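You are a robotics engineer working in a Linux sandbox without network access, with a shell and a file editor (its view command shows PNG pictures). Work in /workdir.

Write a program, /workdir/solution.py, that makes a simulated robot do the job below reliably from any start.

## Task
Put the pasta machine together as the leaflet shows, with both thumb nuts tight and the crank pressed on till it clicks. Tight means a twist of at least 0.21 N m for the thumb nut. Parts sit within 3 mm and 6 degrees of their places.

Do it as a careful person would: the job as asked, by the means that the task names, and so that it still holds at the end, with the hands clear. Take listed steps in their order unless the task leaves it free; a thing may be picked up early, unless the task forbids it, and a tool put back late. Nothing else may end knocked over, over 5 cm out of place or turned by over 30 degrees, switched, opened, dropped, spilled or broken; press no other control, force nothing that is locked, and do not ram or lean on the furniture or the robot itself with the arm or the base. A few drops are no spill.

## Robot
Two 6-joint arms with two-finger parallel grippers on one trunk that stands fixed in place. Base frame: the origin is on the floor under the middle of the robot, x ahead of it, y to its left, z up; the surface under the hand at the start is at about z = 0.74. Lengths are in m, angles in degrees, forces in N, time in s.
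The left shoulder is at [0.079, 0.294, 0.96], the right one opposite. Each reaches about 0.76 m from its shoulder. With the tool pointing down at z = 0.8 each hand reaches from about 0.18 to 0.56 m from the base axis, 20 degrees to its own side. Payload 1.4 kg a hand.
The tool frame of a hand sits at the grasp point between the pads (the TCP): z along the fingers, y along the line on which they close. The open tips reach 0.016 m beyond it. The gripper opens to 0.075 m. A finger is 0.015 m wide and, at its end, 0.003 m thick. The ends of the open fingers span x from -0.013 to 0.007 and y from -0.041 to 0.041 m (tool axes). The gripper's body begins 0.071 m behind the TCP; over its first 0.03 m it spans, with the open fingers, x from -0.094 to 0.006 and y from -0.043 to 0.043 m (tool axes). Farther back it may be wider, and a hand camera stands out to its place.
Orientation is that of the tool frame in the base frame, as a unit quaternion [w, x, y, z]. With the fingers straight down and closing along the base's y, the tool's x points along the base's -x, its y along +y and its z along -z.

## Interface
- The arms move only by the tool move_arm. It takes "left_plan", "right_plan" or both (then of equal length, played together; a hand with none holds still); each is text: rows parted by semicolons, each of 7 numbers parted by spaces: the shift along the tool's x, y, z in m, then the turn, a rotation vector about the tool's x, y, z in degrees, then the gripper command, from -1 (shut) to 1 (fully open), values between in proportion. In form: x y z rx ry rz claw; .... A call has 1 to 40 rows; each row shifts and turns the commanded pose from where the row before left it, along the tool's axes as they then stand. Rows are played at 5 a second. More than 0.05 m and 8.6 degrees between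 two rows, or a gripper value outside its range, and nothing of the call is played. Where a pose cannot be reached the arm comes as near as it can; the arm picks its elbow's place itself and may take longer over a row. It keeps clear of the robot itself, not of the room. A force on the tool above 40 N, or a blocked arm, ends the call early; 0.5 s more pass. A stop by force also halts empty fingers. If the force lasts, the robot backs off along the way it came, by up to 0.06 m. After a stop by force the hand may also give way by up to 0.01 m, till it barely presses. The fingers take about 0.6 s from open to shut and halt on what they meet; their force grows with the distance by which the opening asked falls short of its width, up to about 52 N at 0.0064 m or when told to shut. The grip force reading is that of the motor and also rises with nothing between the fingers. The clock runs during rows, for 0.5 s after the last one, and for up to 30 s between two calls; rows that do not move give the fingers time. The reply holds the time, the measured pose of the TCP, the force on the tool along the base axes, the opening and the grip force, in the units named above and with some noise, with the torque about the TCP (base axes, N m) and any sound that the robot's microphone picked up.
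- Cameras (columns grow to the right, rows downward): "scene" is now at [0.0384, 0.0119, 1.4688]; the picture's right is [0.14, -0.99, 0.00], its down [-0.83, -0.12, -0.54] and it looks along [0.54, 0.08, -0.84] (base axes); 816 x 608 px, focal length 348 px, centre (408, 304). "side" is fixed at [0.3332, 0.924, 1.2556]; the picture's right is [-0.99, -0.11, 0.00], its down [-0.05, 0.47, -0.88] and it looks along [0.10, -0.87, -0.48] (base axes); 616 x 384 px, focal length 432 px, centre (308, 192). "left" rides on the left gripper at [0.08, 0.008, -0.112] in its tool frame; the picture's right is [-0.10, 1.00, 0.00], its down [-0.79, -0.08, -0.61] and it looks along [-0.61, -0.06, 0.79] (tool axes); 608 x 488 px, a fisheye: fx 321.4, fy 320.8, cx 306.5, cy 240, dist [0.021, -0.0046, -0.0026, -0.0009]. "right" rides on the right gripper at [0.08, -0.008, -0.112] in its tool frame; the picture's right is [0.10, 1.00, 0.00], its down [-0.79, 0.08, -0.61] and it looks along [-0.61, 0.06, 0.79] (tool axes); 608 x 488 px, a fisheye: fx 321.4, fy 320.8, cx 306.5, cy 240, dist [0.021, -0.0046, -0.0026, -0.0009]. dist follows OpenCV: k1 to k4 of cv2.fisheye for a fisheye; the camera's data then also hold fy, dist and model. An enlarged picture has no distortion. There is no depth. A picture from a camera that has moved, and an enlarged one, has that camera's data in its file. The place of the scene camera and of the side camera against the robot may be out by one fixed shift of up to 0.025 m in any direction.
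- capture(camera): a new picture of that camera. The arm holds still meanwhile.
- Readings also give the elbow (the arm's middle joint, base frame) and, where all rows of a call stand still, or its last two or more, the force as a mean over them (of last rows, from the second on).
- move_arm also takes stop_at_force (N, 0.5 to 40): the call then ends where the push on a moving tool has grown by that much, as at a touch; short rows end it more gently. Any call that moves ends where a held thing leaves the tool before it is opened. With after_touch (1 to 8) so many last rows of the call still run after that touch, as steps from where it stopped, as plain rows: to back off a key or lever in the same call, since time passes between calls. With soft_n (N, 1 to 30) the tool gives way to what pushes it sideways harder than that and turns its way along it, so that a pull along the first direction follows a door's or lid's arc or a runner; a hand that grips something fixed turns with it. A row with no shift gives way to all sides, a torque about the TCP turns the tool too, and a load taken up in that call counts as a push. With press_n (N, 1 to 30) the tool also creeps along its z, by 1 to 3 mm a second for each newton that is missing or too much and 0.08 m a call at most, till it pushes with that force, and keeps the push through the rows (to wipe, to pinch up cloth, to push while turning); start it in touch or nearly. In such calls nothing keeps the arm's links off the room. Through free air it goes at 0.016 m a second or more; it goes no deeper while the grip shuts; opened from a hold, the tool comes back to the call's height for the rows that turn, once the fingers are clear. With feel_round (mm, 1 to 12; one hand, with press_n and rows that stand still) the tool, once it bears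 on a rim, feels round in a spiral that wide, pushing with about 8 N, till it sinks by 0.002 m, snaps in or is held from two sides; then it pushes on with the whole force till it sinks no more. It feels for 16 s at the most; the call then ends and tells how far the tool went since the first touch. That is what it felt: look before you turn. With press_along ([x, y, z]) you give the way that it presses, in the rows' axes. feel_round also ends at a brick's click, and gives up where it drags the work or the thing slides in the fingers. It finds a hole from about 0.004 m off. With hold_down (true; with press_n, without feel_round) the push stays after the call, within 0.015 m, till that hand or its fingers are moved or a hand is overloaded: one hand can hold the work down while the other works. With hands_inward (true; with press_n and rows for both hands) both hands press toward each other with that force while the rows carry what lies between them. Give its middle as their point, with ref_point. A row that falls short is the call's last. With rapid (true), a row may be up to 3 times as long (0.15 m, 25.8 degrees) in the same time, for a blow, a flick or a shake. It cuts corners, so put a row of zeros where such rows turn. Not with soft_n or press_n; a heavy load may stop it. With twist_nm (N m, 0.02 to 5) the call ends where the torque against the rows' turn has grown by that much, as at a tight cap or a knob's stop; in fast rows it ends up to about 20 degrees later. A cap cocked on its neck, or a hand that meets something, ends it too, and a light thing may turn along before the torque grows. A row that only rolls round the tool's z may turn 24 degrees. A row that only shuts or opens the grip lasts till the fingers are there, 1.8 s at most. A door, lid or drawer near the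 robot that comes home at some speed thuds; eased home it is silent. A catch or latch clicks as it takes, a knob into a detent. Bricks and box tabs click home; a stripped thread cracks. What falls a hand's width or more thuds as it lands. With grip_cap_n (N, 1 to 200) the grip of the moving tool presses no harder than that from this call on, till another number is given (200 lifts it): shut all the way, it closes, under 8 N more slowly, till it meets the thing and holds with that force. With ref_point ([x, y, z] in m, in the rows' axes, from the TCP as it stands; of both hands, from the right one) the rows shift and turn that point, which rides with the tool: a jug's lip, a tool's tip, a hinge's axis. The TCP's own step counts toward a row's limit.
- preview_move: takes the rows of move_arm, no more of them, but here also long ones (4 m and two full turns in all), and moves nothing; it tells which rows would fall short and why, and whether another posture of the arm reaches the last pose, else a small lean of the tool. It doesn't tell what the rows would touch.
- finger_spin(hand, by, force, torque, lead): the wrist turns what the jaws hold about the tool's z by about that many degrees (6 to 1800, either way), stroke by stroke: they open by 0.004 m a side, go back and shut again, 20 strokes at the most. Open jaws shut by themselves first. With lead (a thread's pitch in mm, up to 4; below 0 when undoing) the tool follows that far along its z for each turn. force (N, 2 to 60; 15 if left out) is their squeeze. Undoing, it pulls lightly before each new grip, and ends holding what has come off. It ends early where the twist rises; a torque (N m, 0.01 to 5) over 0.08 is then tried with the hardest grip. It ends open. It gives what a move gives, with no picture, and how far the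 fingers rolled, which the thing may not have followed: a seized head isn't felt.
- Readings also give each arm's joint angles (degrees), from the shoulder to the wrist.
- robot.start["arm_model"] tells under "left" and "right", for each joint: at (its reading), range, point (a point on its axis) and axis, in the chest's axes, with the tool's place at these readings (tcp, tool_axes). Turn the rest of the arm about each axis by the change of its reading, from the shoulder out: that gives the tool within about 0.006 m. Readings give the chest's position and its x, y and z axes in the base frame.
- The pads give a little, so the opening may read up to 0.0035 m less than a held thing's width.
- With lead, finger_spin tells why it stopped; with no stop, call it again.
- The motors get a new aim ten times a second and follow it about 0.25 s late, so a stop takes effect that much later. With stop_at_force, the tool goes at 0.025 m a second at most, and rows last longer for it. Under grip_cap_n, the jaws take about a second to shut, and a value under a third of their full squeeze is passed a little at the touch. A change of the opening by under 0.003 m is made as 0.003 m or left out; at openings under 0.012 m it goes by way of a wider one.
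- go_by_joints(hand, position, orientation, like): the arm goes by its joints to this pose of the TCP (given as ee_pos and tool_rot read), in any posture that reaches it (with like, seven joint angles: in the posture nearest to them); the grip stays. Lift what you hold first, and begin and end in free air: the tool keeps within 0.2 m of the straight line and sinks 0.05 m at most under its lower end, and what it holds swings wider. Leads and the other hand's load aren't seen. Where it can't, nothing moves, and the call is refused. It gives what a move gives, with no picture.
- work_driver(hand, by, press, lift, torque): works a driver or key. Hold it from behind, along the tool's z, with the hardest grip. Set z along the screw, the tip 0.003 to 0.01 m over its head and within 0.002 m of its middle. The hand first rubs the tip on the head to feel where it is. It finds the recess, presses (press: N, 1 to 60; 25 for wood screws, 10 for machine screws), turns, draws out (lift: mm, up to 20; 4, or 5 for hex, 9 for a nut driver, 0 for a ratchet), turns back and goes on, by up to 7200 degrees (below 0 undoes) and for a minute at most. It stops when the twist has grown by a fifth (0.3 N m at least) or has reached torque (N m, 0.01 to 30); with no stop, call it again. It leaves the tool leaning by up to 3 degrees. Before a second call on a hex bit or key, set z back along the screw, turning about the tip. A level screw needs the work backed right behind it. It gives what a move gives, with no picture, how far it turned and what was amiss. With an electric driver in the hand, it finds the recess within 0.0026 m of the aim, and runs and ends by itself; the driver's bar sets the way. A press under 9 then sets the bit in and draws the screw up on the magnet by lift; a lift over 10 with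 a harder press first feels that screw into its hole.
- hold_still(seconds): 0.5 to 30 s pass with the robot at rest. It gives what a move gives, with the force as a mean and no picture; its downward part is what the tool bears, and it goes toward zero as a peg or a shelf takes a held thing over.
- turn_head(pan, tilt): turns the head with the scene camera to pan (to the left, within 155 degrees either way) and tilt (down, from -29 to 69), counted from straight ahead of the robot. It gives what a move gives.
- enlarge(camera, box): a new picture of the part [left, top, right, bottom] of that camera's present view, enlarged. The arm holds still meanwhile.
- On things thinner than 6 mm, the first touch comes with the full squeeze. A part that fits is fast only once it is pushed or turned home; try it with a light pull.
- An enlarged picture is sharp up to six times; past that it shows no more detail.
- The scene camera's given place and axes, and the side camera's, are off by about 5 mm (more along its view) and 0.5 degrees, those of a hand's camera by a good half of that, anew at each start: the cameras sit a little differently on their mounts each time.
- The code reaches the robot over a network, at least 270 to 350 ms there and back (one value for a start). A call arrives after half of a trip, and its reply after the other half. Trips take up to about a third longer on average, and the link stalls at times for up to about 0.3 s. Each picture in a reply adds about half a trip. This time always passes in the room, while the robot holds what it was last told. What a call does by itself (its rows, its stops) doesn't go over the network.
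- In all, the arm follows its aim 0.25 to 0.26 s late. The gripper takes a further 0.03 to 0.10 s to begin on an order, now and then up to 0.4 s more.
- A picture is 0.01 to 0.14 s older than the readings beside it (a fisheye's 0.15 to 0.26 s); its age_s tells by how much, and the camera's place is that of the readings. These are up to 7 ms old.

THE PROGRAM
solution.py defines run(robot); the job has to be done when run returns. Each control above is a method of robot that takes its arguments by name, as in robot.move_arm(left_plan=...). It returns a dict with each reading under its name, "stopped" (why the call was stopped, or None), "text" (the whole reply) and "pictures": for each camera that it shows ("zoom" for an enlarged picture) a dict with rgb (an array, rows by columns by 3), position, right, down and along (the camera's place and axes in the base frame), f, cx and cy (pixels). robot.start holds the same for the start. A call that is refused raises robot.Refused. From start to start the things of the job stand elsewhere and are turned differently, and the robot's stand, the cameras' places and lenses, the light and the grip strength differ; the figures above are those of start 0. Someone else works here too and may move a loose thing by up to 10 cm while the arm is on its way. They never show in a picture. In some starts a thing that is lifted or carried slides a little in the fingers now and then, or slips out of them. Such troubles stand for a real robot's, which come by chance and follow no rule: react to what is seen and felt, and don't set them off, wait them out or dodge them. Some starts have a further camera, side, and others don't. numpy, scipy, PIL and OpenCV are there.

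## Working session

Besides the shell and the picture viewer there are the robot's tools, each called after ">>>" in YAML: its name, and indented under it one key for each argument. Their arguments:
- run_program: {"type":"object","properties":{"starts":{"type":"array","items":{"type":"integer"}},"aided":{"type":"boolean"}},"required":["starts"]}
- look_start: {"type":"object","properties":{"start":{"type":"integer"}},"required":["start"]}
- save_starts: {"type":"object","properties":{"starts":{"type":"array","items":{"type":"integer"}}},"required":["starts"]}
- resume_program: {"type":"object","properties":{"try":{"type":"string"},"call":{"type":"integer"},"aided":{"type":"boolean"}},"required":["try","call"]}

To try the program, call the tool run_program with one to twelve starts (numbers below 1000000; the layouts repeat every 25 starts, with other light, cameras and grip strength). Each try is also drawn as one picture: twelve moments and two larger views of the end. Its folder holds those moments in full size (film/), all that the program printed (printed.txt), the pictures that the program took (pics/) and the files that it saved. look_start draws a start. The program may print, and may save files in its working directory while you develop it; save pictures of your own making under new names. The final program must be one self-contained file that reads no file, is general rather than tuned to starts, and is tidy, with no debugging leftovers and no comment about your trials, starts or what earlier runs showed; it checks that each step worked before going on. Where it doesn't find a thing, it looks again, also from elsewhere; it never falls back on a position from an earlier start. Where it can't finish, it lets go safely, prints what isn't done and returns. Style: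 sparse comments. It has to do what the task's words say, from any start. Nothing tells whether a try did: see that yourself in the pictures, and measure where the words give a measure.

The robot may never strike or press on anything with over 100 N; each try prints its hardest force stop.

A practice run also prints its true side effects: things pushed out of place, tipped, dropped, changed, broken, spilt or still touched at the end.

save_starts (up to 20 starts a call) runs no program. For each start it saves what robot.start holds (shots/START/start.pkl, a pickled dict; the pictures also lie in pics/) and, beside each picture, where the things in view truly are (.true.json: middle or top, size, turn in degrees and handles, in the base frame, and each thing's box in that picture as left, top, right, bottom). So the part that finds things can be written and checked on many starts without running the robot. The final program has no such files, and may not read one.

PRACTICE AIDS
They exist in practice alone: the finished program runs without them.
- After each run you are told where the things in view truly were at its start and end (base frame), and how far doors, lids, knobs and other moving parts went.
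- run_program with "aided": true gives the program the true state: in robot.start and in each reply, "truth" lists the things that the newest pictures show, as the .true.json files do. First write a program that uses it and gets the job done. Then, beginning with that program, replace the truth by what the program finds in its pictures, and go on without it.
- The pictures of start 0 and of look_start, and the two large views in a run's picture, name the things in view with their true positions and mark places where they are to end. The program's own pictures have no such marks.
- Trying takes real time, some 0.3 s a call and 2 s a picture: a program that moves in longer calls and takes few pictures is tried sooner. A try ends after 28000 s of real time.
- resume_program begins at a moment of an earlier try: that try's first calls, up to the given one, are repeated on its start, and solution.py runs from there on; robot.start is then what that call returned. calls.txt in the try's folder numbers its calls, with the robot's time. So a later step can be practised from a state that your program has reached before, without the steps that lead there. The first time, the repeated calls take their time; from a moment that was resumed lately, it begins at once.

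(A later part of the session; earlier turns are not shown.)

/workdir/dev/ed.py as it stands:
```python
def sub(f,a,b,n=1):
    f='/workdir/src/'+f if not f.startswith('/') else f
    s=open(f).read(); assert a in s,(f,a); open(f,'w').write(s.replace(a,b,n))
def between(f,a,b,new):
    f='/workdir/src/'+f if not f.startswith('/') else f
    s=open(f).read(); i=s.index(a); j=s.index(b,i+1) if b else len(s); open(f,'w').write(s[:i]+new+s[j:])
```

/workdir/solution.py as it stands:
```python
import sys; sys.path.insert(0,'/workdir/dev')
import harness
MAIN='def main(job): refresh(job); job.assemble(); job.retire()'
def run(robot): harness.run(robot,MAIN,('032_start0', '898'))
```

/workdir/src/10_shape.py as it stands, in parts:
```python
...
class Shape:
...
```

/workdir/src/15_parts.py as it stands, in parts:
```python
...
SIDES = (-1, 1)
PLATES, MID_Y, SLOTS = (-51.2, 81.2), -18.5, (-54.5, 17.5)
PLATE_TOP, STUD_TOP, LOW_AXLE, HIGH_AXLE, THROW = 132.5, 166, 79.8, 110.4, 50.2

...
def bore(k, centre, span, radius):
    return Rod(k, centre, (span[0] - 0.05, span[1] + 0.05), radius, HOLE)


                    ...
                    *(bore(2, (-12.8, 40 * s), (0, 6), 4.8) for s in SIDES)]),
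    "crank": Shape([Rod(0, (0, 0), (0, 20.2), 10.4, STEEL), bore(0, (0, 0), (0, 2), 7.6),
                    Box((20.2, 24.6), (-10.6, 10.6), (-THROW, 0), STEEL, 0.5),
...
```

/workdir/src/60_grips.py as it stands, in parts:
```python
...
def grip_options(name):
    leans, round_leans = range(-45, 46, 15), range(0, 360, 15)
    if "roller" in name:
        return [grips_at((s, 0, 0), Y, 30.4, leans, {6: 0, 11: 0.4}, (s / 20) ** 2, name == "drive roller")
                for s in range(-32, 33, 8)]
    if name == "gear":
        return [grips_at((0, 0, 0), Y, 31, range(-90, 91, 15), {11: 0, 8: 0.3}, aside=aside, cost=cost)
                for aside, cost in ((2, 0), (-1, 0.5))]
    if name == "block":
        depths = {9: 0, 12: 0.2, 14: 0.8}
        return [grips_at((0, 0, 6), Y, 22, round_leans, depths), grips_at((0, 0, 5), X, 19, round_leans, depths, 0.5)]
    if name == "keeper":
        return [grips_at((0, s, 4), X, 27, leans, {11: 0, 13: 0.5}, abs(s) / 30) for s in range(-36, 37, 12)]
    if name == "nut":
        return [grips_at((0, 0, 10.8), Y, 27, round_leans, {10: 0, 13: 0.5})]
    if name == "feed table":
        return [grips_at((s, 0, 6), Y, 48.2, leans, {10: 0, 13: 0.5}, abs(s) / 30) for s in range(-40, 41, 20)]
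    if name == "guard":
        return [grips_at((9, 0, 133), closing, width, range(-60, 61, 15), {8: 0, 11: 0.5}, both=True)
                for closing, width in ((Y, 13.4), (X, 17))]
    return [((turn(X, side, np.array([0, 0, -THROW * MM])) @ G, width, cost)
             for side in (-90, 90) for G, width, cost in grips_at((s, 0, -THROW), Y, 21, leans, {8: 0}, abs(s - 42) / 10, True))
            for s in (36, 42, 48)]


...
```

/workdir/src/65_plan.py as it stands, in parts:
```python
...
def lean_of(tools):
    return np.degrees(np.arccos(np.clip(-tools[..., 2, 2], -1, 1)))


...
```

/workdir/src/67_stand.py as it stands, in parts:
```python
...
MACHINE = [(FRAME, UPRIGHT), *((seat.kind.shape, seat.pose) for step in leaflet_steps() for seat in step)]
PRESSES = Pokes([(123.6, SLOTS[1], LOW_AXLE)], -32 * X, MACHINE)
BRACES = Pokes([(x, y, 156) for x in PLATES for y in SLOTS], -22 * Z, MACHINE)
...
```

```bash
cd /workdir; cat src/80_fit.py src/90_job.py
```

```text
# ---------------------------------------------------------------- putting a part into its seat

def landmarks(arm, machine, F, place, others):
    """Points round a place in the machine, and the nearest of its edges that the hand's camera sees."""
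    lens = arm.lens.placed(arm.camera_at(arm.q))
    points = outline(lens, machine, F, [(hand_shape(arm.opening), arm.pose), *others], step=8).points
    nearest = np.argsort(np.linalg.norm(points - place, axis=1))[:70]
    return apply(F, np.vstack([place + 0.025 * CUBE, points[nearest]]))


class Approach:
    """A held part on its way into a seat, with the frame as this hand's camera places it."""

    def __init__(self, job, arm, seat, option):
        self.job, self.arm, self.seat, self.frame = job, arm, seat, job.scene.frame
        self.tool, self.like = seat.options.tools[option], seat.options.parts[option]

    @property
    def place(self):
        return self.seat.kind.nearest(self.like, self.tool @ self.arm.load.pose)

    def aim(self, distance, aside=np.zeros(3), yaw=0):
        """The tool pose that holds the part at a distance from its seat."""
        turned = turn(self.seat.way, yaw, self.like[:3, 3])
        return self.frame @ shift(self.seat.way * distance + aside) @ turned @ self.place @ inv(self.arm.load.pose)

    def offset(self):
        """How far the part is from its seat along the way in, and how far to the side."""
        away = (inv(self.frame) @ self.arm.pose @ self.arm.load.pose)[:3, 3] - self.like[:3, 3]
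        return away @ self.seat.way, away - (away @ self.seat.way) * self.seat.way

    def look(self, first=False):
        """Measures anew where the machine stands and how the part sits in the hand."""
        arm, part = self.arm, self.arm.load.part
        machine, others = self.job.scene.machine(self.frame)
        around = landmarks(arm, machine, self.frame, self.seat.back(self.seat.entry)[:3, 3], [part.body, *others])
        view, hand = arm.look(np.vstack([around, padded(part.kind.shape, arm.pose @ arm.load.pose, 5 * MM)]))
        self.job.study_load(arm, view, [(machine, self.frame), *others])
        spread, reach = ((8, 8, 1, 0.3, 0.3, 1.5), 0.015) if first else ((0.5, 0.5, 0.3, 0.1, 0.1, 0.3), 3 * MM)
        found = refine(view, machine, self.frame, spread, [hand, part.body, *others], reach, 1.2 * MM, 0.3 * first)
        seat = self.seat.pose[:3, 3]  #dev
        show("aim", view, [(machine, found.pose), part.body], [hand, *others], found.support, (apply(found.pose, seat) - apply(self.frame, seat)) / MM, np.degrees(logm(found.pose @ inv(self.frame))))  #dev
        if found.support > 0.25:
            self.frame = found.pose
        elif first:
            raise Trouble("the frame is not where it was")

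    def advance(self, *legs, step=0.004):
        poses, path = [self.arm.pose, *(self.aim(*leg) for leg in legs)], []
        for start, end in zip(poses, poses[1:]):
            path += list(self.arm.straight(end, step, start))
        stopped = self.arm.follow(path)
        self.job.check_load(self.arm)
        if stopped:
            raise Trouble(f"the {self.arm.name} arm was stopped: {stopped}")
        return self.offset()

    def spiral(self, turn_number):
        across = np.cross(self.seat.way, Y)
        return 0.55 * MM * np.sqrt(turn_number) * (across * np.cos(2.4 * turn_number) + Y * np.sin(2.4 * turn_number))

    def feed(self, pecks=20):
        """Pushes the part in gently; where it is caught, lifts it and tries a little to the side."""
        level, stroke, misses, lag, stop = self.seat.entry + MM, 8 * MM, 0, np.zeros(3), self.seat.stop
        for _ in range(pecks + 8):
            aside, yaw = self.spiral(misses), 0.25 * np.sqrt(misses) * np.sin(1.7 * misses)
            goal, lifts = max(level - stroke, -5 * MM), [(level + 5 * MM, aside + lag, yaw)] * (stroke < 0.01)
            reached, landed = self.advance(*lifts, (goal, aside + lag, yaw))
            note("peck", misses, level / MM, goal / MM, "->", reached / MM, aside / MM, landed / MM, np.degrees(logm(inv(self.frame) @ self.arm.pose @ self.arm.load.pose @ inv(self.place))))  #dev
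            if reached < 1.2 * stop + 2.2 * MM:
                self.look()
                reached = self.offset()[0]
                note("home?", reached / MM, self.offset()[1] / MM)  #dev
                if reached < 1.2 * stop + 2.8 * MM:
                    return
            if reached < goal + 3.5 * MM:
                level, stroke = reached, 0.018
                continue
            level, stroke, misses = reached, 7 * MM, misses + 1
            lag = lag + 0.4 * np.clip(aside - landed, -1.5 * MM, 1.5 * MM)
            if misses % 4 == 0:
                self.look()
                level = self.offset()[0]
        raise Trouble(f"the {self.seat.label} does not go in")

    def thread(self):
        """Sets a nut on its stud and turns it a little, until a light pull no longer lifts it."""
        above = self.seat.entry + 4 * MM
        start, end = max(((12, -12), (24, 0), (0, -24), (4, -4)), key=lambda yaws: min(3, *self.arm.solve(
            np.array([self.aim(above, yaw=yaw) for yaw in yaws]))[1]))
        for misses in range(12):
            aside = 1.5 * self.spiral(misses)
            down = self.advance((above, aside, start), (MM, aside, start), (MM, aside, end), step=0.003)[0]
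            up = self.advance((down + 9 * MM, aside, end))[0]
            note("thread", misses, down / MM, up / MM, self.offset()[1] / MM)  #dev
            if up < down + 3.5 * MM and down < self.seat.entry - 2 * MM:
                return
            if misses % 3 == 2:
                self.look()
        raise Trouble(f"the {self.seat.label} does not take")


class Fitter(Handler):
    def mount(self, arm, seat, option):
        """Brings the held part before its seat, lines it up by the hand's camera and pushes it home."""
        approach, part = Approach(self, arm, seat, option), arm.load.part
        self.travel(arm, arm.joints(self.backed(arm, approach.aim(seat.entry + 0.014), Z, 0.025)), 3 * MM)
        approach.look(True)
        self.scene.set_frame(approach.frame)
        arm.go(approach.aim(seat.entry + 0.014), 1.5 * MM)
        arm.go(approach.aim(seat.entry + 6 * MM), MM, 0.004, 2)
        note("hover", approach.offset()[0] / MM, approach.offset()[1] / MM, arm.sag)  #dev
        approach.look()
        mark(self, "hover", approach=approach)  #dev
        clicks = self.link.clicks
        try:
            approach.thread() if seat.kind.name == "nut" else approach.feed()
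        except Trouble:
            if arm.load:
                approach.advance((seat.entry + 0.014, approach.offset()[1]))
            raise
        place, opening = approach.place, arm.load.width + FREE_GAP + MM
        arm.load = None
        arm.follow([arm.q])
        if seat.kind.name == "crank":
            place, opening = seat.pose, 0.04
        part.seat, seat.part = place, part
        seat.fast = not seat.stop or (seat.kind.name == "crank" and self.link.clicks > clicks)
        self.scene.set_frame(approach.frame)
        self.let_go(arm, opening)
        self.inspect(arm, seat, seat.stop)

    def inspect(self, arm, seat, expected=0.0):
        """The frame's pose, and a fitted part's pose in it, as the hand's camera shows them, and the support for that."""
        part, shape, F = seat.part, seat.kind.shape, self.scene.frame
        machine, others = self.scene.machine(F, part)
        place, play = shift(seat.way * expected) @ part.seat, 1 + (seat.kind.name == "crank")
        around = landmarks(arm, machine, F, seat.pose[:3, 3], [(shape, F @ place), *others])
        view, hand = arm.look(np.vstack([around, padded(shape, F @ place, 5 * MM)]))
        G = refine(view, machine, F, (3, 3, play ** 2 / 2, 0.2, 0.2, 1), [hand, (shape, F @ place), *others], 5 * MM * play, 1.2 * MM).pose
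        others = [hand, (machine, G), *self.scene.machine(G, part)[1]]
        found = refine(view, shape, G @ place, play * np.r_[[1.5] * 2, 2.5, [3] * 3], others, 6 * MM * play, MM, 0.4)
        M = seat.kind.nearest(inv(G) @ found.pose, part.seat)
        show("seated", view, [(shape, found.pose), (machine, G)], [hand, *others[2:]], seat.label, found.support, (M - part.seat)[:3, 3] / MM, np.degrees(logm(M @ inv(part.seat))))  #dev
        return G, M, found.support

    def stroke_for(self, seat):
        """The arm, and the tool poses in the frame, for the longest stroke that turns a nut clockwise."""
        scene, best = self.scene, (0, None, None)
        points = scene.points(apply(scene.frame, seat.pose[:3, 3]), seat.part)
        for G, width, _ in grips_at((0, 0, 11.5), Y, 27, np.arange(-45, 46, 7.5), {10: 0}):
            G = shift(max(3.5 * MM - extremes(G[None], width)[0, :8, 2].min(), 0) * Z) @ G
            tools = seat.pose @ spin(2, np.arange(0, -360, -7.5)) @ G
            free = clearance(scene.frame @ tools, width, width + 0.016, points) > 2 * MM
            for arm in self.arms:
                ok = np.tile(free & (arm.solve(scene.frame @ tools)[1] > 4), 2)
                for good, run in itertools.groupby(range(len(ok)), ok.__getitem__):
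                    run = np.array(list(run)) % len(tools)
                    worth = good * min(len(run), 27) * (1 - lean_of(G) / 90) / (1 + norm(arm.pose[:3, 3] - seat.part.middle))
                    if worth > best[0] and len(run) > 2:
                        best = (worth, arm, tools[run[max(len(run) - 27, 0) // 2:][:27]])
        if best[1] is None:
            raise Trouble(f"no hand can turn the {seat.label}")
        return best[1:]

    def tighten(self, seat):
        """Runs a nut down stroke by stroke, until the wrist's give shows about 0.45 N m or the fingers slip."""
        arm, tools = self.stroke_for(seat)
        wide, middle = 0.043, len(tools) // 2
        note("stroke", arm.name, len(tools) * 7.5, lean_of(tools[0]))  #dev
        arm.set_opening(wide)
        self.travel(arm, arm.joints(self.backed(arm, self.scene.frame @ tools[middle], Z, 0.04)), 3 * MM)
        G, M, support = self.inspect(arm, seat, 3 * MM)
        centre = np.clip((M - seat.pose)[:3, 3], -MM, MM) * (X + Y) * (support > 0.35)
        path = arm.joints(G @ shift(centre) @ tools)
        arm.go(arm.tool_at(path[middle]), step=0.012)
        at, turned, strained, torque, peak = middle, 0, 0, 0.0, 0.0
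        while turned < 2900 and strained < 150 and peak < 0.45:
            arm.run(path[at::-1], 1.5 * MM, 2)
            arm.grip(0)
            if not 0.022 < arm.opening < 0.030:
                self.let_go(arm, wide)
                raise Trouble(f"the {seat.label} was not gripped")
            at = 0
            while at < len(path) - 1 and strained < 150 and peak < 0.45:
                steps = path[at + 1:at + (3 if torque > 0.15 else 6)]
                arm.follow(steps)
                at, turned, torque = at + len(steps), turned + 7.5 * len(steps), arm.twist() / -tools[0, 2, 2]
                note("turn", turned, torque, arm.opening / MM, arm.value("ft_torque")[2], (arm.pose - arm.tool_at(path[at]))[:3, 3] / MM)  #dev
                if turned > 900 or torque > 0.3:
                    peak, strained = max(peak, torque), strained + 7.5 * len(steps) * bool(strained or torque > 0.22)
            arm.grip(wide)
        self.let_go(arm, wide)
        _, M, support = self.inspect(arm, seat)
        note("tightened", turned, strained, peak)  #dev
        if peak < 0.3 or (support > 0.35 and (M - seat.pose)[2, 3] > 3.8 * MM):
            raise Trouble(f"the {seat.label} is not tight")
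        seat.fast = True

    def poke(self, pokes, arm, others=()):
        """The cost of the arm's best way to push, and its tool pose in the frame."""
        scene, F = self.scene, self.scene.frame
        tools, costs = F @ pokes.tools, pokes.costs(arm, F[None])[0]
        around = gather([*scene.fixtures, *(part.body for part in scene.loose()), *others], F[:3, 3], 0, 0.6, scene.cloth)
        few = np.argsort(costs + scene.shunned(tools))[:min(np.isfinite(costs).sum(), 60)]
        for rank, i in enumerate(few):
            bodies = arm.bodies(arm.solve(tools[i])[0])[1:]
            room = min(shape.distance(apply(inv(M), around)).min() for shape, M in bodies)
            if room > (0.04 if others else 0.012):
                return costs[i] + rank / 20, pokes.tools[i]
        return np.inf, None

    def brace(self, arm, other):
        """Holds the machine down with the shut fingers, if they can get at it beside the other arm."""
        tool = self.poke(BRACES, arm, other.bodies())[1]
        if tool is None:
            return False
        T = self.scene.frame @ tool
        arm.set_opening(0)
        arm.run(self.way(arm, arm.joints(self.backed(arm, T, Z, 0.03)), other.bodies()), 2 * MM)
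        arm.touch(T, -Z, 6 * MM)
        q = arm.q
        for share in (0.5, 1):
            stopped = arm.bear(q, share * BRACES.force)
            note("brace", arm.name, share, stopped, (arm.pose - T)[:3, 3] / MM, arm.value("ft_force"))  #dev
        return True

    def ease(self, arm, away):
        arm.follow(np.linspace(arm.command - arm.sag, arm.q, 5)[1:])
        arm.go(self.backed(arm, arm.pose, away, 0.035), 8 * MM, 0.012)

    def press(self, seat):
        """Pushes the crank on with the finger tips, ever harder, until it clicks."""
        scene, clicks = self.scene, self.link.clicks
        ways = [self.poke(PRESSES, arm) for arm in self.arms]
        side = int(np.argmin([cost for cost, _ in ways]))
        arm, other, tool = self.arms[side], self.arms[1 - side], ways[side][1]
        if tool is None:
            raise Trouble("no hand can press the crank on")
        scene.failures.append(scene.frame @ tool)
        arm.claw = 1.0
        self.travel(arm, arm.joints(self.backed(arm, scene.frame @ tool, scene.frame[:3, 0], 0.045)), 3 * MM)
        G, M, support = self.inspect(arm, seat, seat.stop)
        out, braced = G[:3, 0], False
        T = shift(out * seat.stop) @ G @ tool
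        arm.grip(0)
        arm.go(shift(0.012 * out) @ T, 1.5 * MM, 0.012)
        arm.touch(T, -out, 6 * MM)
        try:
            braced, q = self.brace(other, arm), arm.q
            for force in range(6, 37, 3):
                stopped = arm.bear(q, -force * out)
                moved = (arm.pose - T)[:3, 3] @ G[:3, :3]
                note("press", force, stopped, moved / MM, self.link.clicks, arm.value("ft_force") @ G[:3, :3], (arm.command - arm.read))  #dev
                if self.link.clicks > clicks or stopped or norm(moved[1:]) > 9 * MM or moved[0] < -0.025:
                    break
        finally:
            self.ease(arm, out)
            if braced:
                self.ease(other, Z)
        arm.grip(FULL_GAP)
        _, M, support = self.inspect(arm, seat)
        if self.link.clicks == clicks and not (support > 0.35 and (M - seat.pose)[0, 3] < 2.5 * MM):
            raise Trouble("the crank has not clicked")
        seat.fast = True
# ---------------------------------------------------------------- the job

class Job(Fitter):
    def __init__(self, robot):
        super().__init__(robot)
        self.steps, self.surveyed, self.placed = rated_steps(), False, False

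    def open_seats(self):
        return [[seat for seat in step if not seat.fast] for step in self.steps if not all(seat.fast for seat in step)]

    def empty_seats(self):
        return [seat for step in self.steps for seat in step if seat.part is None]

    def place_frame(self):
        """Slides the frame to where the hands can best reach the seats that are still empty."""
        for _ in range(6):
            slides = Slides(self.scene, self.arms)
            leg = next(slides.legs(slides.best(self.empty_seats())), None)
            if leg is None:
                break
            self.pull(*leg)
            mark(self, "pulled")  #dev
        self.placed = True

    def goal(self, seat, part):
        """The ways to hold a part before its seat, with regard to what stands round the frame."""
        scene = self.scene
        options = seat.options.moved(scene.frame @ shift(seat.way * seat.entry))
        around = [*scene.fixtures, *(other.body for other in scene.loose() if other is not part)]
        points = gather(around, apply(scene.frame, seat.pose[:3, 3]), 0, 0.27, scene.cloth)
        options.costs = options.costs + room_costs(clearance(options.tools, options.widths, options.widths, points), 8 * MM)
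        options.costs += scene.shunned(options.tools)
        return options.rate(self.arms, 0.02 * Z)

    def carry(self, part, start, leg, seat=None, goal=None):
        arm, tool = self.arms[leg.hold[0]], start.tools[start.best(leg.hold)]
        try:
            self.take(arm, part, leg.hold[1], tool)
            mark(self, "taken")  #dev
            onward = leg.depot or goal
            option = onward.best(leg.hold)
            tool = onward.tools[option]
            self.lay(arm, onward.parts[option]) if leg.depot else self.mount(arm, seat, option)
        except Trouble:
            self.scene.failures.append(tool)
            raise
        mark(self, "laid" if leg.depot else seat.label)  #dev

    def advance(self, seats):
        """Takes a part for one of these seats, and fits it or lays it down on its way there."""
        scene, plans = self.scene, []
        for part in scene.loose():
            goals = [(seat, self.goal(seat, part)) for seat in seats if seat.kind is part.kind]
            start = takings(scene, self.arms, part) if goals else None
            plans += [((start.holds + goal.holds).min(), part, start, seat, goal) for seat, goal in goals]
        plans.sort(key=lambda plan: plan[0])
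        for _, part, start, seat, goal in plans:
            if np.isfinite(start.holds.min() + goal.holds.min()):
                leg = first_leg(scene, self.arms, part, start.holds, goal.holds)
                note("plan", seat.label, part.middle, leg.cost, leg.hold, leg.depot is not None)  #dev
                if np.isfinite(leg.cost):
                    return self.carry(part, start, leg, seat, goal)
        for _, part, start, seat, goal in plans:
            if not np.isfinite(start.holds.min()) and self.clear_round(part):
                return
        unseen = [seat.kind for seat in seats if not scene.loose(seat.kind)]
        if unseen:
            return self.hunt(unseen[0])
        self.placed = False
        raise Trouble(f"no way to fit the {seats[0].label}")

    def clear_round(self, part):
        """Lays another part aside that keeps the hands from this one."""
        scene = self.scene
        for other in sorted(scene.loose(), key=lambda other: norm(other.middle - part.middle))[1:5]:
            without = copy.copy(scene)
            without.parts = [p for p in scene.parts if p is not other]
            if np.isfinite(takings(without, self.arms, part).holds.min()):
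                start = takings(scene, self.arms, other)
                goal = np.min([self.goal(seat, other).holds for seat in self.empty_seats() if seat.kind is other.kind], 0)
                leg = leg_aside(scene, self.arms, other, start.holds, goal, [part.middle])
                note("aside", other.kind.name, leg.cost, leg.hold)  #dev
                if np.isfinite(leg.cost):
                    self.carry(other, start, leg)
                    return True
        return False

    def proceed(self):
        """Does the next thing that the state of the job asks for."""
        seats = self.open_seats()[0]
        slack = [seat for seat in seats if seat.part]
        for arm in self.arms:
            if arm.load:
                return self.put_back(arm)
        if not self.surveyed:
            self.survey()
            self.surveyed = True
        for arm in self.arms:
            if not arm.calibrated:
                self.calibrate(arm)
                mark(self, "calibrated")  #dev
        if not self.placed:
            self.place_frame()
        elif not slack:
            self.advance(seats)
        elif slack[0].kind.name == "nut":
            self.tighten(slack[0])
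            mark(self, "tightened")  #dev
        else:
            self.press(slack[0])

    def assemble(self):
        setbacks, left = 0, None
        while self.open_seats() and setbacks < 12:
            try:
                self.proceed()
            except Trouble as trouble:
                print(f"Setback: {trouble}.")
                note("SETBACK", trouble)  #dev
                setbacks, self.surveyed = setbacks + 1, False
            if left != sum(map(len, self.open_seats())):
                setbacks, left = 0, sum(map(len, self.open_seats()))

    def retire(self):
        """Lays down what is held and takes the hands away."""
        for arm in self.arms:
            for action in [self.put_back] * bool(arm.load) + [self.park]:
                try:
                    action(arm)
                except Trouble as trouble:
                    print(f"Setback: {trouble}.")


def run(robot):
    job = Job(robot)
    job.assemble()
    job.retire()
    undone = [seat.label for seat in itertools.chain(*job.open_seats())]
    print("Not done: " + ", ".join(undone) + "." if undone else "The pasta machine is assembled.")
```

```bash
cd /workdir; cat dev/harness.py dev/build.py dev/ed.py dev/see.py; ls dev; cat dev/fakesim.py
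```

```text
import os; os.environ.setdefault('OPENBLAS_NUM_THREADS','1'); os.environ.setdefault('OMP_NUM_THREADS','1')
import lib, traceback, resource
from lib import *
cv2.setNumThreads(1)
S=dict(n=0,t=0,k=0); T0=time.time()
def fmt(x):
    if isinstance(x,(float,np.floating)): return f'{x:.4g}' if abs(x)<.1 else f'{x:.2f}'
    if isinstance(x,np.ndarray): return '['+' '.join(f'{v:.2f}' if isinstance(v,(float,np.floating)) else str(v) for v in x.ravel())+']'
    if isinstance(x,(tuple,list)): return '('+' '.join(map(fmt,x))+')'
    return str(x)
def note(*a): LOG.write(f"{S['n']} "+' '.join(map(fmt,a))+'\n'); LOG.flush()
def show(name,view,items,others=(),*a):
    note('SEE',name,*a); k=min(1.5,800/max(view.image.shape))
    cv2.imwrite(f"see/{S['n']:04d}_{name}.jpg",draw(view,items,k,others,.75)[...,::-1])
    pickle.dump(dict(pose=view.pose,white=view.white,items=items,others=list(others),pic=S.get('pic')),open(f"see/{S['n']:04d}_{name}.pkl",'wb'))
def show_survey(sc,v):
    note('SURVEY',sc.frame[:2,3]*1e3,heading(sc.frame[:3,0]),*[f'{p.kind.name[:4]}{p.merit:.2f}' for p in sc.loose()])
    im=draw(v,[p.body for p in sc.parts]+[(FRAME,sc.frame)],.75,sc.fixtures,.75); cv2.imwrite(f"see/{S['n']:04d}_survey.jpg",im[...,::-1])
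def mark(job,label='',**k):
    note('MARK',label,f"t={S['t']:.0f} real={time.time()-T0:.0f} cpu={time.process_time():.0f}"); pickle.dump((job,k),open(f"ck/{S['n']}.pkl",'wb'))
def track(a):
    with open('track.pkl','ab') as f: pickle.dump(dict(n=S['n'],t=S['t'],name=a.name,cmd=a.command.copy(),read=a.read.copy(),q=a.q,pose=a.pose,sag=a.sag.copy(),w=np.r_[a.value('ft_force'),a.value('ft_torque')],gap=a.opening,grip=float(a.value('finger_force'))),f)
lib.track=track
lib.note,lib.show,lib.show_survey,lib.mark=note,show,show_survey,mark
class Counting:
    def __init__(s,rb): s.rb=rb; s.start=rb.start; s.Refused=rb.Refused
    def __getattr__(s,name):
        f=getattr(s.rb,name)
        def g(**k):
            S['n']+=1
            try: r=f(**k)
            except s.rb.Refused as e: note('REFUSED',name,e); raise
            S['t']=r.get('time',S['t']); S['r']=r
            if r.get('pictures') and name in('capture','enlarge'):
                p=dict(list(r['pictures'].values())[0]); p['rgb']=cv2.imencode('.png',p['rgb'],[cv2.IMWRITE_PNG_COMPRESSION,1])[1]; pickle.dump(p,open(f"raw/{S['n']}.pkl",'wb')); S['pic']=S['n']
            RAW.write(f"{S['n']} {name} { {a:(b if not isinstance(b,str) else b.count(';')+1) for a,b in k.items()} } | "+' '.join(f'{a}={r[a]}' for a in r if a not in KNOWN and r[a] is not None)+'\n'); RAW.flush()
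            return r
        return g
KNOWN={'text','pictures','arm_model','truth','chest position','chest axes','head pan, tilt'}|{f'{h}_{k}' for h in('left','right') for k in('ee_pos','tool_rot','ft_force','ft_torque','finger_gap','finger_force','joint angles','elbow')}
def run(robot,main,resume):
    global LOG,RAW
    for d in('see','ck','raw'): os.makedirs(d,exist_ok=True)
    LOG=open('log.txt','w'); RAW=open('raw.txt','w'); rb=Counting(robot); copyreg.pickle(Counting,lambda c:(int,(0,))); extra={}
    if resume:
        S['n']=int(resume[1]); job,extra=load(f'/workdir/runs/{resume[0]}/ck/{resume[1]}.pkl'); job.link.robot=rb; job.__class__=getattr(lib,'Job',lib.Handler)
    else: job=getattr(lib,'Job',lib.Handler)(rb)
    g=dict(vars(lib)); g.update(extra); g['S']=S; exec(main,g)
    try: g['main'](job)
    except Exception: note(traceback.format_exc()); print(traceback.format_exc()[-700:])
    (note if os.path.exists(f"ck/{S['n']}.pkl") else mark)(*(() if os.path.exists(f"ck/{S['n']}.pkl") else (job,)),'end'); note('mem',resource.getrusage(resource.RUSAGE_SELF).ru_maxrss//1024)
import glob,sys,re
def source():
    s='\n\n'.join(open(f).read().rstrip('\n')+'\n' for f in sorted(glob.glob('/workdir/src/*.py')))
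    return ''.join(l for l in s.splitlines(True) if not l.rstrip().endswith('#dev'))
if __name__=='__main__':
    if len(sys.argv)>1:   # dev build: python3 dev/build.py "main expr or file" [resume try] [call]
        main=open(sys.argv[1]).read() if sys.argv[1].endswith('.py') else 'def main(job): '+sys.argv[1]
        res=tuple(sys.argv[2:4]) or None
        open('/workdir/solution.py','w').write(f"import sys; sys.path.insert(0,'/workdir/dev')\nimport harness\nMAIN={main!r}\ndef run(robot): harness.run(robot,MAIN,{res!r})\n")
    else: open('/workdir/solution.py','w').write(source())
def sub(f,a,b,n=1):
    f='/workdir/src/'+f if not f.startswith('/') else f
    s=open(f).read(); assert a in s,(f,a); open(f,'w').write(s.replace(a,b,n))
def between(f,a,b,new):
    f='/workdir/src/'+f if not f.startswith('/') else f
    s=open(f).read(); i=s.index(a); j=s.index(b,i+1) if b else len(s); open(f,'w').write(s[:i]+new+s[j:])
import sys,glob,cv2
from mont import mont
# see.py run pattern[,pattern] cols w
fs=[]
for run in sys.argv[1].split(','):
    d=sorted(glob.glob(f'/workdir/runs/{run}*'))[0]
    for p in sys.argv[2].split(','): fs+=sorted(glob.glob(f'{d}/see/{int(p):04d}_*.jpg' if p.isdigit() else f'{d}/see/*{p}*.jpg'))
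fs=fs[:int(sys.argv[5])] if len(sys.argv)>5 else fs[:24]
mont([cv2.imread(f)[...,::-1] for f in fs],int(sys.argv[3]) if len(sys.argv)>3 else 4,int(sys.argv[4]) if len(sys.argv)>4 else 400,labels=[f.split('start')[-1].replace('/see/',':')[:-4] for f in fs])
__pycache__
armerr.py
backlash.py
base0.py
bench.py
build.py
cams.py
colours.py
ed.py
exp0.py
fakesim.py
fit3.py
fit4.py
fit_crank.py
fit_finger.py
fit_frame.py
fit_frame2.py
fit_guard.py
fit_last.py
fitparts.py
harness.py
lib.py
m1.py
m2.py
m3.py
maps.py
models.py
mont.py
old_vision.py
peek.py
plot.py
rect.py
see.py
shapefit.py
t_bench.py
t_crop.py
t_grips.py
t_parts.py
t_plan.py
t_refine.py
t_scene.py
t_stand.py
track.pkl
"""kinematic stand-in for the robot with stubbed vision: catches logic errors offline. usage: fakesim.py layout main"""
import lib, traceback
from lib import *
cv2.setNumThreads(1); Linkage.STIFFNESS=Linkage.STIFFNESS*1e6
class Sim:
    class Refused(Exception): pass
    def __init__(s,n):
        s.start=load(f'/workdir/shots/{n}/start.pkl'); s.truth=load(f'/workdir/data/scene{n}.pkl'); s.r={k:v for k,v in s.start.items() if k!='pictures'}
        s.L={h:Linkage(s.start,h) for h in('left','right')}; s.q={h:s.L[h].from_listed(s.start[h+'_joint angles']) for h in s.L}; s.held={}; s.gap={h:.075 for h in s.L}; s.n=0; s.t=0
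        s.frame=Part(KINDS['frame'],s.truth.frame); s.things=[s.frame]+s.truth.parts; s.cmd={h:s.L[h].forward(s.q[h]) for h in s.L}; s.worst=[]
    def out(s,**k):
        s.n+=1
        for h,L in s.L.items():
            T=L.forward(s.q[h]); a=np.zeros(7); a[L.LISTED]=s.q[h]*L.signs+L.zeros
            s.r.update({h+'_ee_pos':T[:3,3],h+'_tool_rot':np.roll(Rotation.from_matrix(T[:3,:3]).as_quat(),1),h+'_joint angles':a,h+'_finger_gap':s.gap[h]})
        return {**s.r,'stopped':None,'text':'','time':s.t,**k}
    def move_arm(s,**k):
        extra={}
        for h,L in s.L.items():
            rows=[np.array(r.split(),float) for r in k.get(h+'_plan','').split(';') if r.strip()]; assert len(rows)<=40; s.t+=.2*len(rows)+.4
            for r in rows:
                assert norm(r[:3])<=.05*(1+2*k.get('rapid',0)) and norm(r[3:6])<=8.6*(1+2*k.get('rapid',0)), r
                s.cmd[h]=s.cmd[h]@twist(np.r_[r[:3],np.radians(r[3:6])]); q,m=L.inverse(s.cmd[h])
                if m<-.5: extra['out of reach']=1; print('REACH',s.n,q); s.cmd[h]=L.forward(s.q[h]); break
                if 'stop_at_force' in k or 'press_n' in k or s.contact(h,q): continue
                s.q[h]=q; T=s.cmd[h]; want=(r[6]+1)/2*.075
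                if h in s.held:
                    p,rel=s.held[h]; old=p.pose; p.pose=T@rel
                    if p is s.frame:
                        p.pose=levelled(p.pose)
                        for o in s.things[1:]:
                            if FRAME.bound.distance(apply(inv(old),[o.middle]))[0]<0: o.pose=p.pose@inv(old)@o.pose
                    if want>s.gap[h]+.001: del s.held[h]; s.gap[h]=want
                    continue
                for p in s.things if want<s.gap[h] else ():
                    if p is not s.frame and not p.kind.round and p.kind.shape.bound.distance(apply(inv(p.pose),[apply(T,[0,0,.01])]))[0]<.004:
                        ax=[a for a in (*p.pose[:3,:2].T,*-p.pose[:3,:2].T)]; a=max(ax,key=lambda a:a@T[:3,1]); c=apply(T,[0,0,.01]); p.pose=shift(c)@swing(a,T[:3,1])@shift(-c)@p.pose
                    P=apply(inv(T)@p.pose,p.kind.shape.skin(2*MM)); P=P[(np.abs(P[:,0])<.007)&(P[:,2]<.016)&(P[:,2]>-.02)&(np.abs(P[:,1])<s.gap[h]/2)]
                    if len(P) and np.ptp(P[:,1])>want: s.gap[h]=np.ptp(P[:,1])-.001; s.held[h]=(p,shift(0,-(P[:,1].max()+P[:,1].min())/2,0)@inv(T)@p.pose); break
                else: s.gap[h]=want
        return s.out(**extra)
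    def contact(s,h,q): return False
    def hold_still(s,seconds): s.t+=seconds; return s.out()
    def finger_spin(s,hand,**k): s.held.pop(hand,0); s.gap[hand]+=.008; return s.out(stopped='twist',text='the twist rose')
    def capture(s,camera): return s.out(pictures={camera:s.start['pictures'][camera]})
    def enlarge(s,camera,box): return s.out(pictures={'zoom':s.start['pictures'][camera]})
def install(sim,job):
    def nearest(view,shape,M):
        W=np.eye(4)
        for a in job.arms:
            if gap(view.pose,inv(a.pose)@a.camera_at(a.q))[0]<1e-4: W=inv(a.pose)
        c=[(norm(apply(W,p.middle)-apply(M,shape.middle)),i) for i,p in enumerate(sim.things) if p.kind.shape is shape]; d,i=min(c); p=sim.things[i]
        return Fit(p.kind.nearest(W@p.pose,M),.8,9,np.eye(6)*1e8) if d<.02 else Fit(M,.1,0,np.eye(6))
    lib.refine=lib.fit=lambda view,shape,M,*a,**k: nearest(view,shape,M)
    lib.agreement=lambda *a: .9
    def search(view,kind,count,region,floor,known,tilt=8):
        return [(.8,p.pose) for p in sim.things if p.kind is kind and within(region,p.middle) and not overlaps(kind.shape,p.pose,known)]
    lib.search=search; lib.stitch=lambda link,c: link.picture('scene')
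    def bench(sc,p):
        for k in('frame','eye','white','bench','region','mats','fixtures'): setattr(sc,k,getattr(sim.truth,k))
        return True
    Scene.find_bench=bench
    def table(sc,view,arms):
        sc.cloth=sim.truth.cloth; g=2*MM; ax=np.arange(-.7,.7,g); c=sc.region.mean(0); P=np.stack(np.meshgrid(c[0]+ax,c[1]+ax,[MAT_Z]),-1)[:,:,0]
        step=cv2.morphologyEx(np.float32(sc.floor(P)),cv2.MORPH_GRADIENT,np.ones((3,3)))>MM; bare=np.uint8(within(sc.outline((-.005,.04),.04),P)&~step)
        for q in [*sc.cloth,*(apply(M,[x,0,0]) for k,M in sc.cradles for x in(-.075,0,.075) if k.lift)]: cv2.circle(bare,[int(v) for v in (q[:2]-P[0,0,:2])/g],6,0,-1)
        sc.bare=(bare>0,P[0,0,:2],g)
    Scene.map_table=table; Mover.balance=lambda s,a:None
def go(n,main,verbose=1):
    import harness
    sim=Sim(n); job=getattr(lib,'Job',Handler)(sim); install(sim,job); lib.show=lib.show_survey=lib.mark=lambda *a,**k:None
    log=open(f'/workdir/tmp/fake{n}.txt','w'); lib.note=lambda *a:(log.write(f'{sim.n} '+' '.join(map(harness.fmt,a))+'\n'),log.flush()); t=time.time()
    g=dict(vars(lib)); g['job']=job; g['sim']=sim
    try: exec(main,g)
    except Exception: print(n,traceback.format_exc()[-900:])
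    job.link.robot=None; pickle.dump(job,open(f'/workdir/tmp/fake{n}.pkl','wb'))
    print(n,'calls',sim.n,'simtime',round(sim.t),'cpu',round(time.time()-t),'fitted',len(job.scene.fitted()),flush=True)
def _go(n): go(n,sys.argv[2] if len(sys.argv)>2 else 'job.assemble()')
if __name__=='__main__':
    from multiprocessing import Pool
    Pool(2,maxtasksperchild=1).map(_go,eval(sys.argv[1]),1)
```

```bash
cd /workdir/dev; cat > /tmp/a.py <<'E'
from ed import *
sub('15_parts.py','110.4, 50.2','110.4, 52.2')
between('15_parts.py','    "crank": Shape(','    "mat":','''    "crank": Shape([Rod(0, (0, 0), (0, 20.9), 10.9, STEEL), bore(0, (0, 0), (0, 2), 7.9),
                    Box((20.9, 25.3), (-11, 11), (-THROW - 2, 2), STEEL, 0.5),
                    Box((20.9, 25.3), (-3, 3), (-THROW - 10, 10), STEEL, 0.5),
                    *(Rod(0, (3 * s, z), (20.9, 25.3), 8, STEEL) for z in (2, -THROW - 2) for s in SIDES),
                    Rod(0, (0, -THROW), (25.3, 30.3), (7.6, 10.7), BLACK, (False, False)),
                    Rod(0, (0, -THROW), (30.3, 64.8), 10.7, BLACK, (False, False)),
                    Rod(0, (0, -THROW), (64.8, 68.8), (10.7, 7.6), BLACK, (False, True))]),
''')
sub('60_grips.py','(s, 0, -THROW), Y, 21,','(s, 0, -THROW), Y, 21.4,')
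sub('67_stand.py','(123.6, SLOTS','(124.3, SLOTS')
sub('80_fit.py','range(6, 37, 3)','range(6, 46, 3)')
E
PYTHONPATH=$PYTHONPATH:. python3 /tmp/a.py; cat lib.py | head -80; cat /workdir/runs/037_start0/log.txt | grep -v ' turn ' | cut -c1-220 | tail -70; free -m; nproc
```

```text
import sys,glob,pickle,json,time
def note(*a,**k): pass
show=show_survey=mark=track=note
for _f in sorted(glob.glob('/workdir/src/*.py')): exec(compile(open(_f).read(),_f,'exec'))
np.set_printoptions(precision=4, suppress=True, linewidth=170)
from mont import mont
def load(p): return pickle.load(open(p,'rb'))
def truth(s):
    seen={}
    for c in ['scene','left','right','side']:
        try: t=json.load(open(f'/workdir/shots/{s%25}/pics/000_{c}.true.json'))
        except: continue
        for th in t['things']: seen[(th['name'],tuple(th['centre']))]=th
    return list(seen.values())
def true_frame(s):
    t=[t for t in truth(s) if 'frame' in t['name']][0]; return pose(turn(Z,t['yaw']),[*t['centre'][:2],0.74])
def draw(view,items,k=1,others=(),gamma=1,box=None):
    x0,y0,x1,y1=[int(x) for x in box] if box is not None else (0,0,*view.image.shape[1::-1]); x0=max(x0,0); y0=max(y0,0)
    im=view.image[y0:y1,x0:x1]; im=cv2.resize((255*(im/255).clip(0,1)**gamma).astype('u1'),None,fx=k,fy=k,interpolation=cv2.INTER_CUBIC)
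    for i,(sh,M) in enumerate(items):
        o=outline(view,sh,M,[x for j,x in enumerate(items) if j!=i]+list(others),step=4/k)
        for p,w in zip(o.pixels,o.weights): cv2.circle(im,tuple(np.round(((p-[x0,y0]+.5)*k-.5)*16).astype(int)),12,(0,255,0) if w>.5 else (0,220,255),-1,cv2.LINE_AA,4)
    return im
def closeup(view,sh,M,w=400,others=(),gamma=.7,pad=.15):
    c=view.pixels(apply(M,sh.corners)); lo,hi=c.min(0),c.max(0); h=max(hi[0]-lo[0],(hi[1]-lo[1])/.8)*(.5+pad); m=(lo+hi)/2
    H,W=view.image.shape[:2]; m=np.clip(m,0,[W,H]); h=min(h,2000)
    return draw(view,[(sh,M)],w/2/h,others,gamma,[m[0]-h,m[1]-.8*h,m[0]+h,m[1]+.8*h])
def mosaic(s):
    """stitched 4x picture of a parked survey"""
    f=glob.glob(f'/workdir/runs/013_start{s}/log.pkl') or glob.glob(f'/workdir/runs/007_start{s}/log.pkl'); L=[l['pic'] for l in load(f[0]) if l['cam']=='scene']; p=L[0]; k=4
    im=cv2.resize(p['rgb'],None,fx=k,fy=k,interpolation=cv2.INTER_CUBIC); out={**p,'f':p['f']*k,'cx':p['cx']*k,'cy':p['cy']*k}
    base=im.copy()
    for t in sorted(L[1:],key=lambda t:t['f']):
        a=out['f']/t['f']; A=np.array([[a,0,out['cx']-.5-a*(t['cx']-.5)],[0,a,out['cy']-.5-a*(t['cy']-.5)]])
        old=cv2.warpAffine(base,A,t['rgb'].shape[1::-1],flags=cv2.WARP_INVERSE_MAP|cv2.INTER_LINEAR,borderMode=cv2.BORDER_REPLICATE)[::4,::4]+1.; gain=np.median((old/(t['rgb'][::4,::4]+1.)).reshape(-1,3),0)
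        cv2.warpAffine((t['rgb']*gain).clip(0,255).astype('u1'),A,im.shape[1::-1],im,cv2.INTER_LINEAR,cv2.BORDER_TRANSPARENT)
    out['rgb']=im; return p,out
import copyreg
def _kind(n): return KINDS[n]
def _shape(n): return SHAPES[n]
copyreg.pickle(Kind,lambda k:(_kind,(k.name,)))
def _red_shape(s):
    for n,x in SHAPES.items():
        if x is s: return _shape,(n,)
    return Shape,(s.solids,s.roughness/MM)
copyreg.pickle(Shape,_red_shape)
def sheet(files,cols=2,w=1000,h=520):
    ims=[cv2.resize(cv2.imread(f),(w,h),interpolation=cv2.INTER_AREA) for f in files]
    while len(ims)%cols: ims.append(ims[0]*0)
    cv2.imwrite('/workdir/tmp/m.png',np.vstack([np.hstack(ims[i:i+cols]) for i in range(0,len(ims),cols)]))
class FakeRobot:
    def __init__(s,n): s.start=load(f'/workdir/shots/{n}/start.pkl')
def fake(n):
    link=Link(FakeRobot(n)); sc=load(f'/workdir/data/scene{n}.pkl'); sc.cradles=[(p.kind,p.pose) for p in sc.parts if p.kind.round and p.kind.name!='nut']
    return sc,[Arm(link,'left'),Arm(link,'right')]
LAYOUTS=[s for s in range(25) if s not in(4,23)]
def _view(d,shape):
    v=View.__new__(View); v.__dict__.update(d); v.image=np.broadcast_to(np.float32(0),shape); v.cache={}; return v
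copyreg.pickle(View,lambda v:(_view,({k:x for k,x in vars(v).items() if k not in('image','cache')},v.image.shape)))
def rundir(k): return k if '/' in str(k) else sorted(glob.glob(f'/workdir/runs/{k}*'))[0]
def seen(run,n,name=''):
    """(view, record) of a logged fit"""
    d=rundir(run); rec=load(sorted(glob.glob(f'{d}/see/{n:04d}_{name}*.pkl'))[0]); return View(pic(d,rec['pic']),rec['white'],True).placed(rec['pose']),rec
def pic(run,n):
    d=load(f'{rundir(run)}/raw/{n}.pkl'); d['rgb']=cv2.imdecode(d['rgb'],1); return d
def filepic(f):
    d=json.load(open(f+'.json')); d['rgb']=cv2.imread(f+'.png')[...,::-1].copy(); return d
def _copy(s):
    v=View.__new__(View); v.__dict__.update(s.__dict__); return v
View.__copy__=_copy

def tracks(run):
    out=[]
    with open(rundir(run)+'/track.pkl','rb') as f:
        while True:
            try: out.append(pickle.load(f))
            except EOFError: return out
def refresh(job):
    """re-make the steps of a pickled job after the sources changed"""
    new=rated_steps()
898 plan crank [0.47 -0.32 0.76] 1.59 (1 9) False
901 SEE spot crank 0.38 0.48 [-0.14 -6.53 -0.42] 2.86
903 at grip [-0.16 0.82 0.80] [0.81 0.14 0.01 -0.55 0.05 0.84]
904 gripped 20.60 21.00 [-0.32 1.32 1.68]
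905 lifted 20.60 [0.72 -0.57 0.47 -0.74 0.04 0.72] [-3.50 0.00 -2.20]
905 MARK taken t=1698 real=18 cpu=7
909 SEE held crank 0.48 [0.74 1.31 -1.43] [-2.45 2.16 -0.70]
909 SEE aim 0.41 [-1.24 2.60 -0.73] [0.35 0.01 0.61]
914 hover 28.50 [0.00 -1.27 -0.01] [0.98 0.63 -1.22 -1.85 0.59 1.27]
915 SEE held crank 0.48 [0.74 -0.06 -1.03] [0.25 1.14 0.42]
915 SEE aim 0.41 [1.24 0.56 -0.28] [0.06 -0.16 0.03]
915 MARK hover t=1714 real=52 cpu=17
916 peck 0 20.50 12.50 -> 29.14 [0.00 0.00 0.00] [0.00 -1.90 -3.04] [-0.84 -2.90 0.20]
917 peck 1 29.14 22.14 -> 28.36 [0.00 0.37 -0.41] [0.00 -1.14 -2.71] [0.21 -1.08 0.44]
918 peck 2 28.36 21.36 -> 28.65 [0.00 -0.77 0.07] [0.00 -3.27 -2.03] [-0.93 -1.59 0.07]
919 peck 3 28.65 21.65 -> 27.99 [0.00 0.76 0.58] [0.00 -0.06 -0.95] [-0.56 -1.36 0.37]
920 SEE held crank 0.49 [0.23 0.02 -0.29] [-0.06 -0.07 -0.16]
920 SEE aim 0.33 [-0.90 -0.70 0.20] [-0.09 -0.09 0.05]
921 peck 4 27.44 20.44 -> 28.71 [-0.00 -0.19 -1.08] [0.00 1.74 -2.30] [0.02 -1.49 0.29]
922 peck 5 28.71 21.71 -> 28.81 [0.00 -0.66 1.04] [0.00 1.21 0.91] [0.35 -1.18 0.10]
923 peck 6 28.81 21.81 -> 27.64 [0.00 1.30 -0.35] [0.00 0.26 1.11] [-0.76 -1.32 0.23]
924 peck 7 27.64 20.64 -> 28.63 [-0.00 -1.29 -0.67] [0.00 0.44 -3.15] [-0.49 -1.60 -0.07]
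925 SEE held crank 0.49 [0.08 0.00 -0.11] [-0.06 0.02 -0.03]
925 SEE aim 0.40 [0.37 1.04 -0.32] [0.07 0.06 -0.12]
926 peck 8 29.85 22.85 -> 19.10 [0.00 0.53 1.46] [0.00 3.04 5.21] [1.51 0.33 -0.14]
927 peck 8 19.10 1.10 -> 11.54 [0.00 0.53 1.46] [0.00 3.16 5.11] [1.09 -1.47 -0.20]
928 peck 9 11.54 4.54 -> 10.83 [0.00 0.63 -1.53] [0.00 1.62 4.63] [0.54 -0.92 -0.12]
929 SEE held crank 0.45 [0.35 0.05 -0.08] [0.36 0.07 0.11]
929 SEE aim 0.32 [-1.08 0.18 -0.08] [0.01 -0.00 -0.12]
929 home? 10.97 [0.00 2.75 4.49]
933 SEE seated crank 0.47 [14.40 2.52 3.54] [6.13 6.60 3.77]
933 MARK crank t=1762 real=224 cpu=32
936 SEE seated crank 0.39 [6.58 5.98 -0.15] [2.24 1.90 -6.08]
945 brace left 0.50 None [-0.12 1.01 -3.41] [0.90 -0.70 11.30]
946 brace left 1 None [-0.29 1.33 -4.98] [0.50 -1.30 19.60]
947 press 6 None [-7.11 -0.62 2.63] 0 [-0.32 1.14 -2.51] [1.36 0.70 -0.80 -1.87 -1.45 1.27]
948 press 9 None [-7.32 0.09 3.55] 0 [0.22 -1.19 -0.89] [1.30 0.44 -0.59 -2.52 -1.54 1.75]
949 press 12 None [-8.13 0.24 3.37] 0 [4.21 0.53 -0.50] [1.71 0.57 -0.91 -2.54 -1.88 1.51]
950 press 15 None [-8.49 0.34 3.53] 0 [4.89 0.31 0.10] [2.24 0.47 -1.19 -3.17 -2.34 1.73]
951 press 18 None [-8.98 0.31 3.26] 0 [9.11 0.44 0.40] [2.74 0.30 -1.49 -3.71 -2.70 1.81]
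952 press 21 None [-9.43 0.29 3.43] 0 [11.68 -0.62 -0.30] [3.26 0.20 -1.77 -4.32 -3.14 1.91]
953 press 24 None [-9.99 0.44 3.68] 0 [14.32 -1.14 -0.29] [3.76 0.09 -2.06 -4.78 -3.56 2.04]
954 press 27 None [-10.58 0.59 3.75] 0 [16.10 -0.44 -0.20] [4.26 -0.04 -2.35 -5.31 -3.91 2.01]
955 press 30 None [-11.84 0.81 4.23] 1 [18.90 -0.09 -2.10] [4.68 -0.16 -2.71 -5.32 -4.14 1.82]
961 SEE seated crank 0.46 [-1.23 4.34 0.93] [0.62 1.58 -5.48]
963 MARK end t=1824 real=359 cpu=38
963 mem 186
               total        used        free      shared  buff/cache   available
Mem:            3984         342        3603          13         263        3641
Swap:              0           0           0
2
```

```bash
cd /workdir/dev; cat > /tmp/a.py <<'E'
from ed import *
sub('80_fit.py','''        spread, reach = ((8, 8, 1, 0.3, 0.3, 1.5), 0.015) if first else ((0.5, 0.5, 0.3, 0.1, 0.1, 0.3), 3 * MM)
''','''        doubt = 1 + lean_of(arm.pose) / 20
        spread = np.r_[8, 8, doubt, [0.3 * doubt] * 2, 1.5] if first else doubt * np.array([0.5, 0.5, 0.3, 0.1, 0.1, 0.3])
        reach = 0.015 if first else 3 * MM
''')
E
PYTHONPATH=$PYTHONPATH:. python3 /tmp/a.py; cd /workdir; python3 dev/build.py "job.assemble(); job.retire(); note('UNDONE',[s.label for s in itertools.chain(*job.open_seats())])"; df -h /workdir | tail -1; du -sh runs
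```

```text
/dev/vda        252G  4.3G   77G   6% /
2.0G	runs
```

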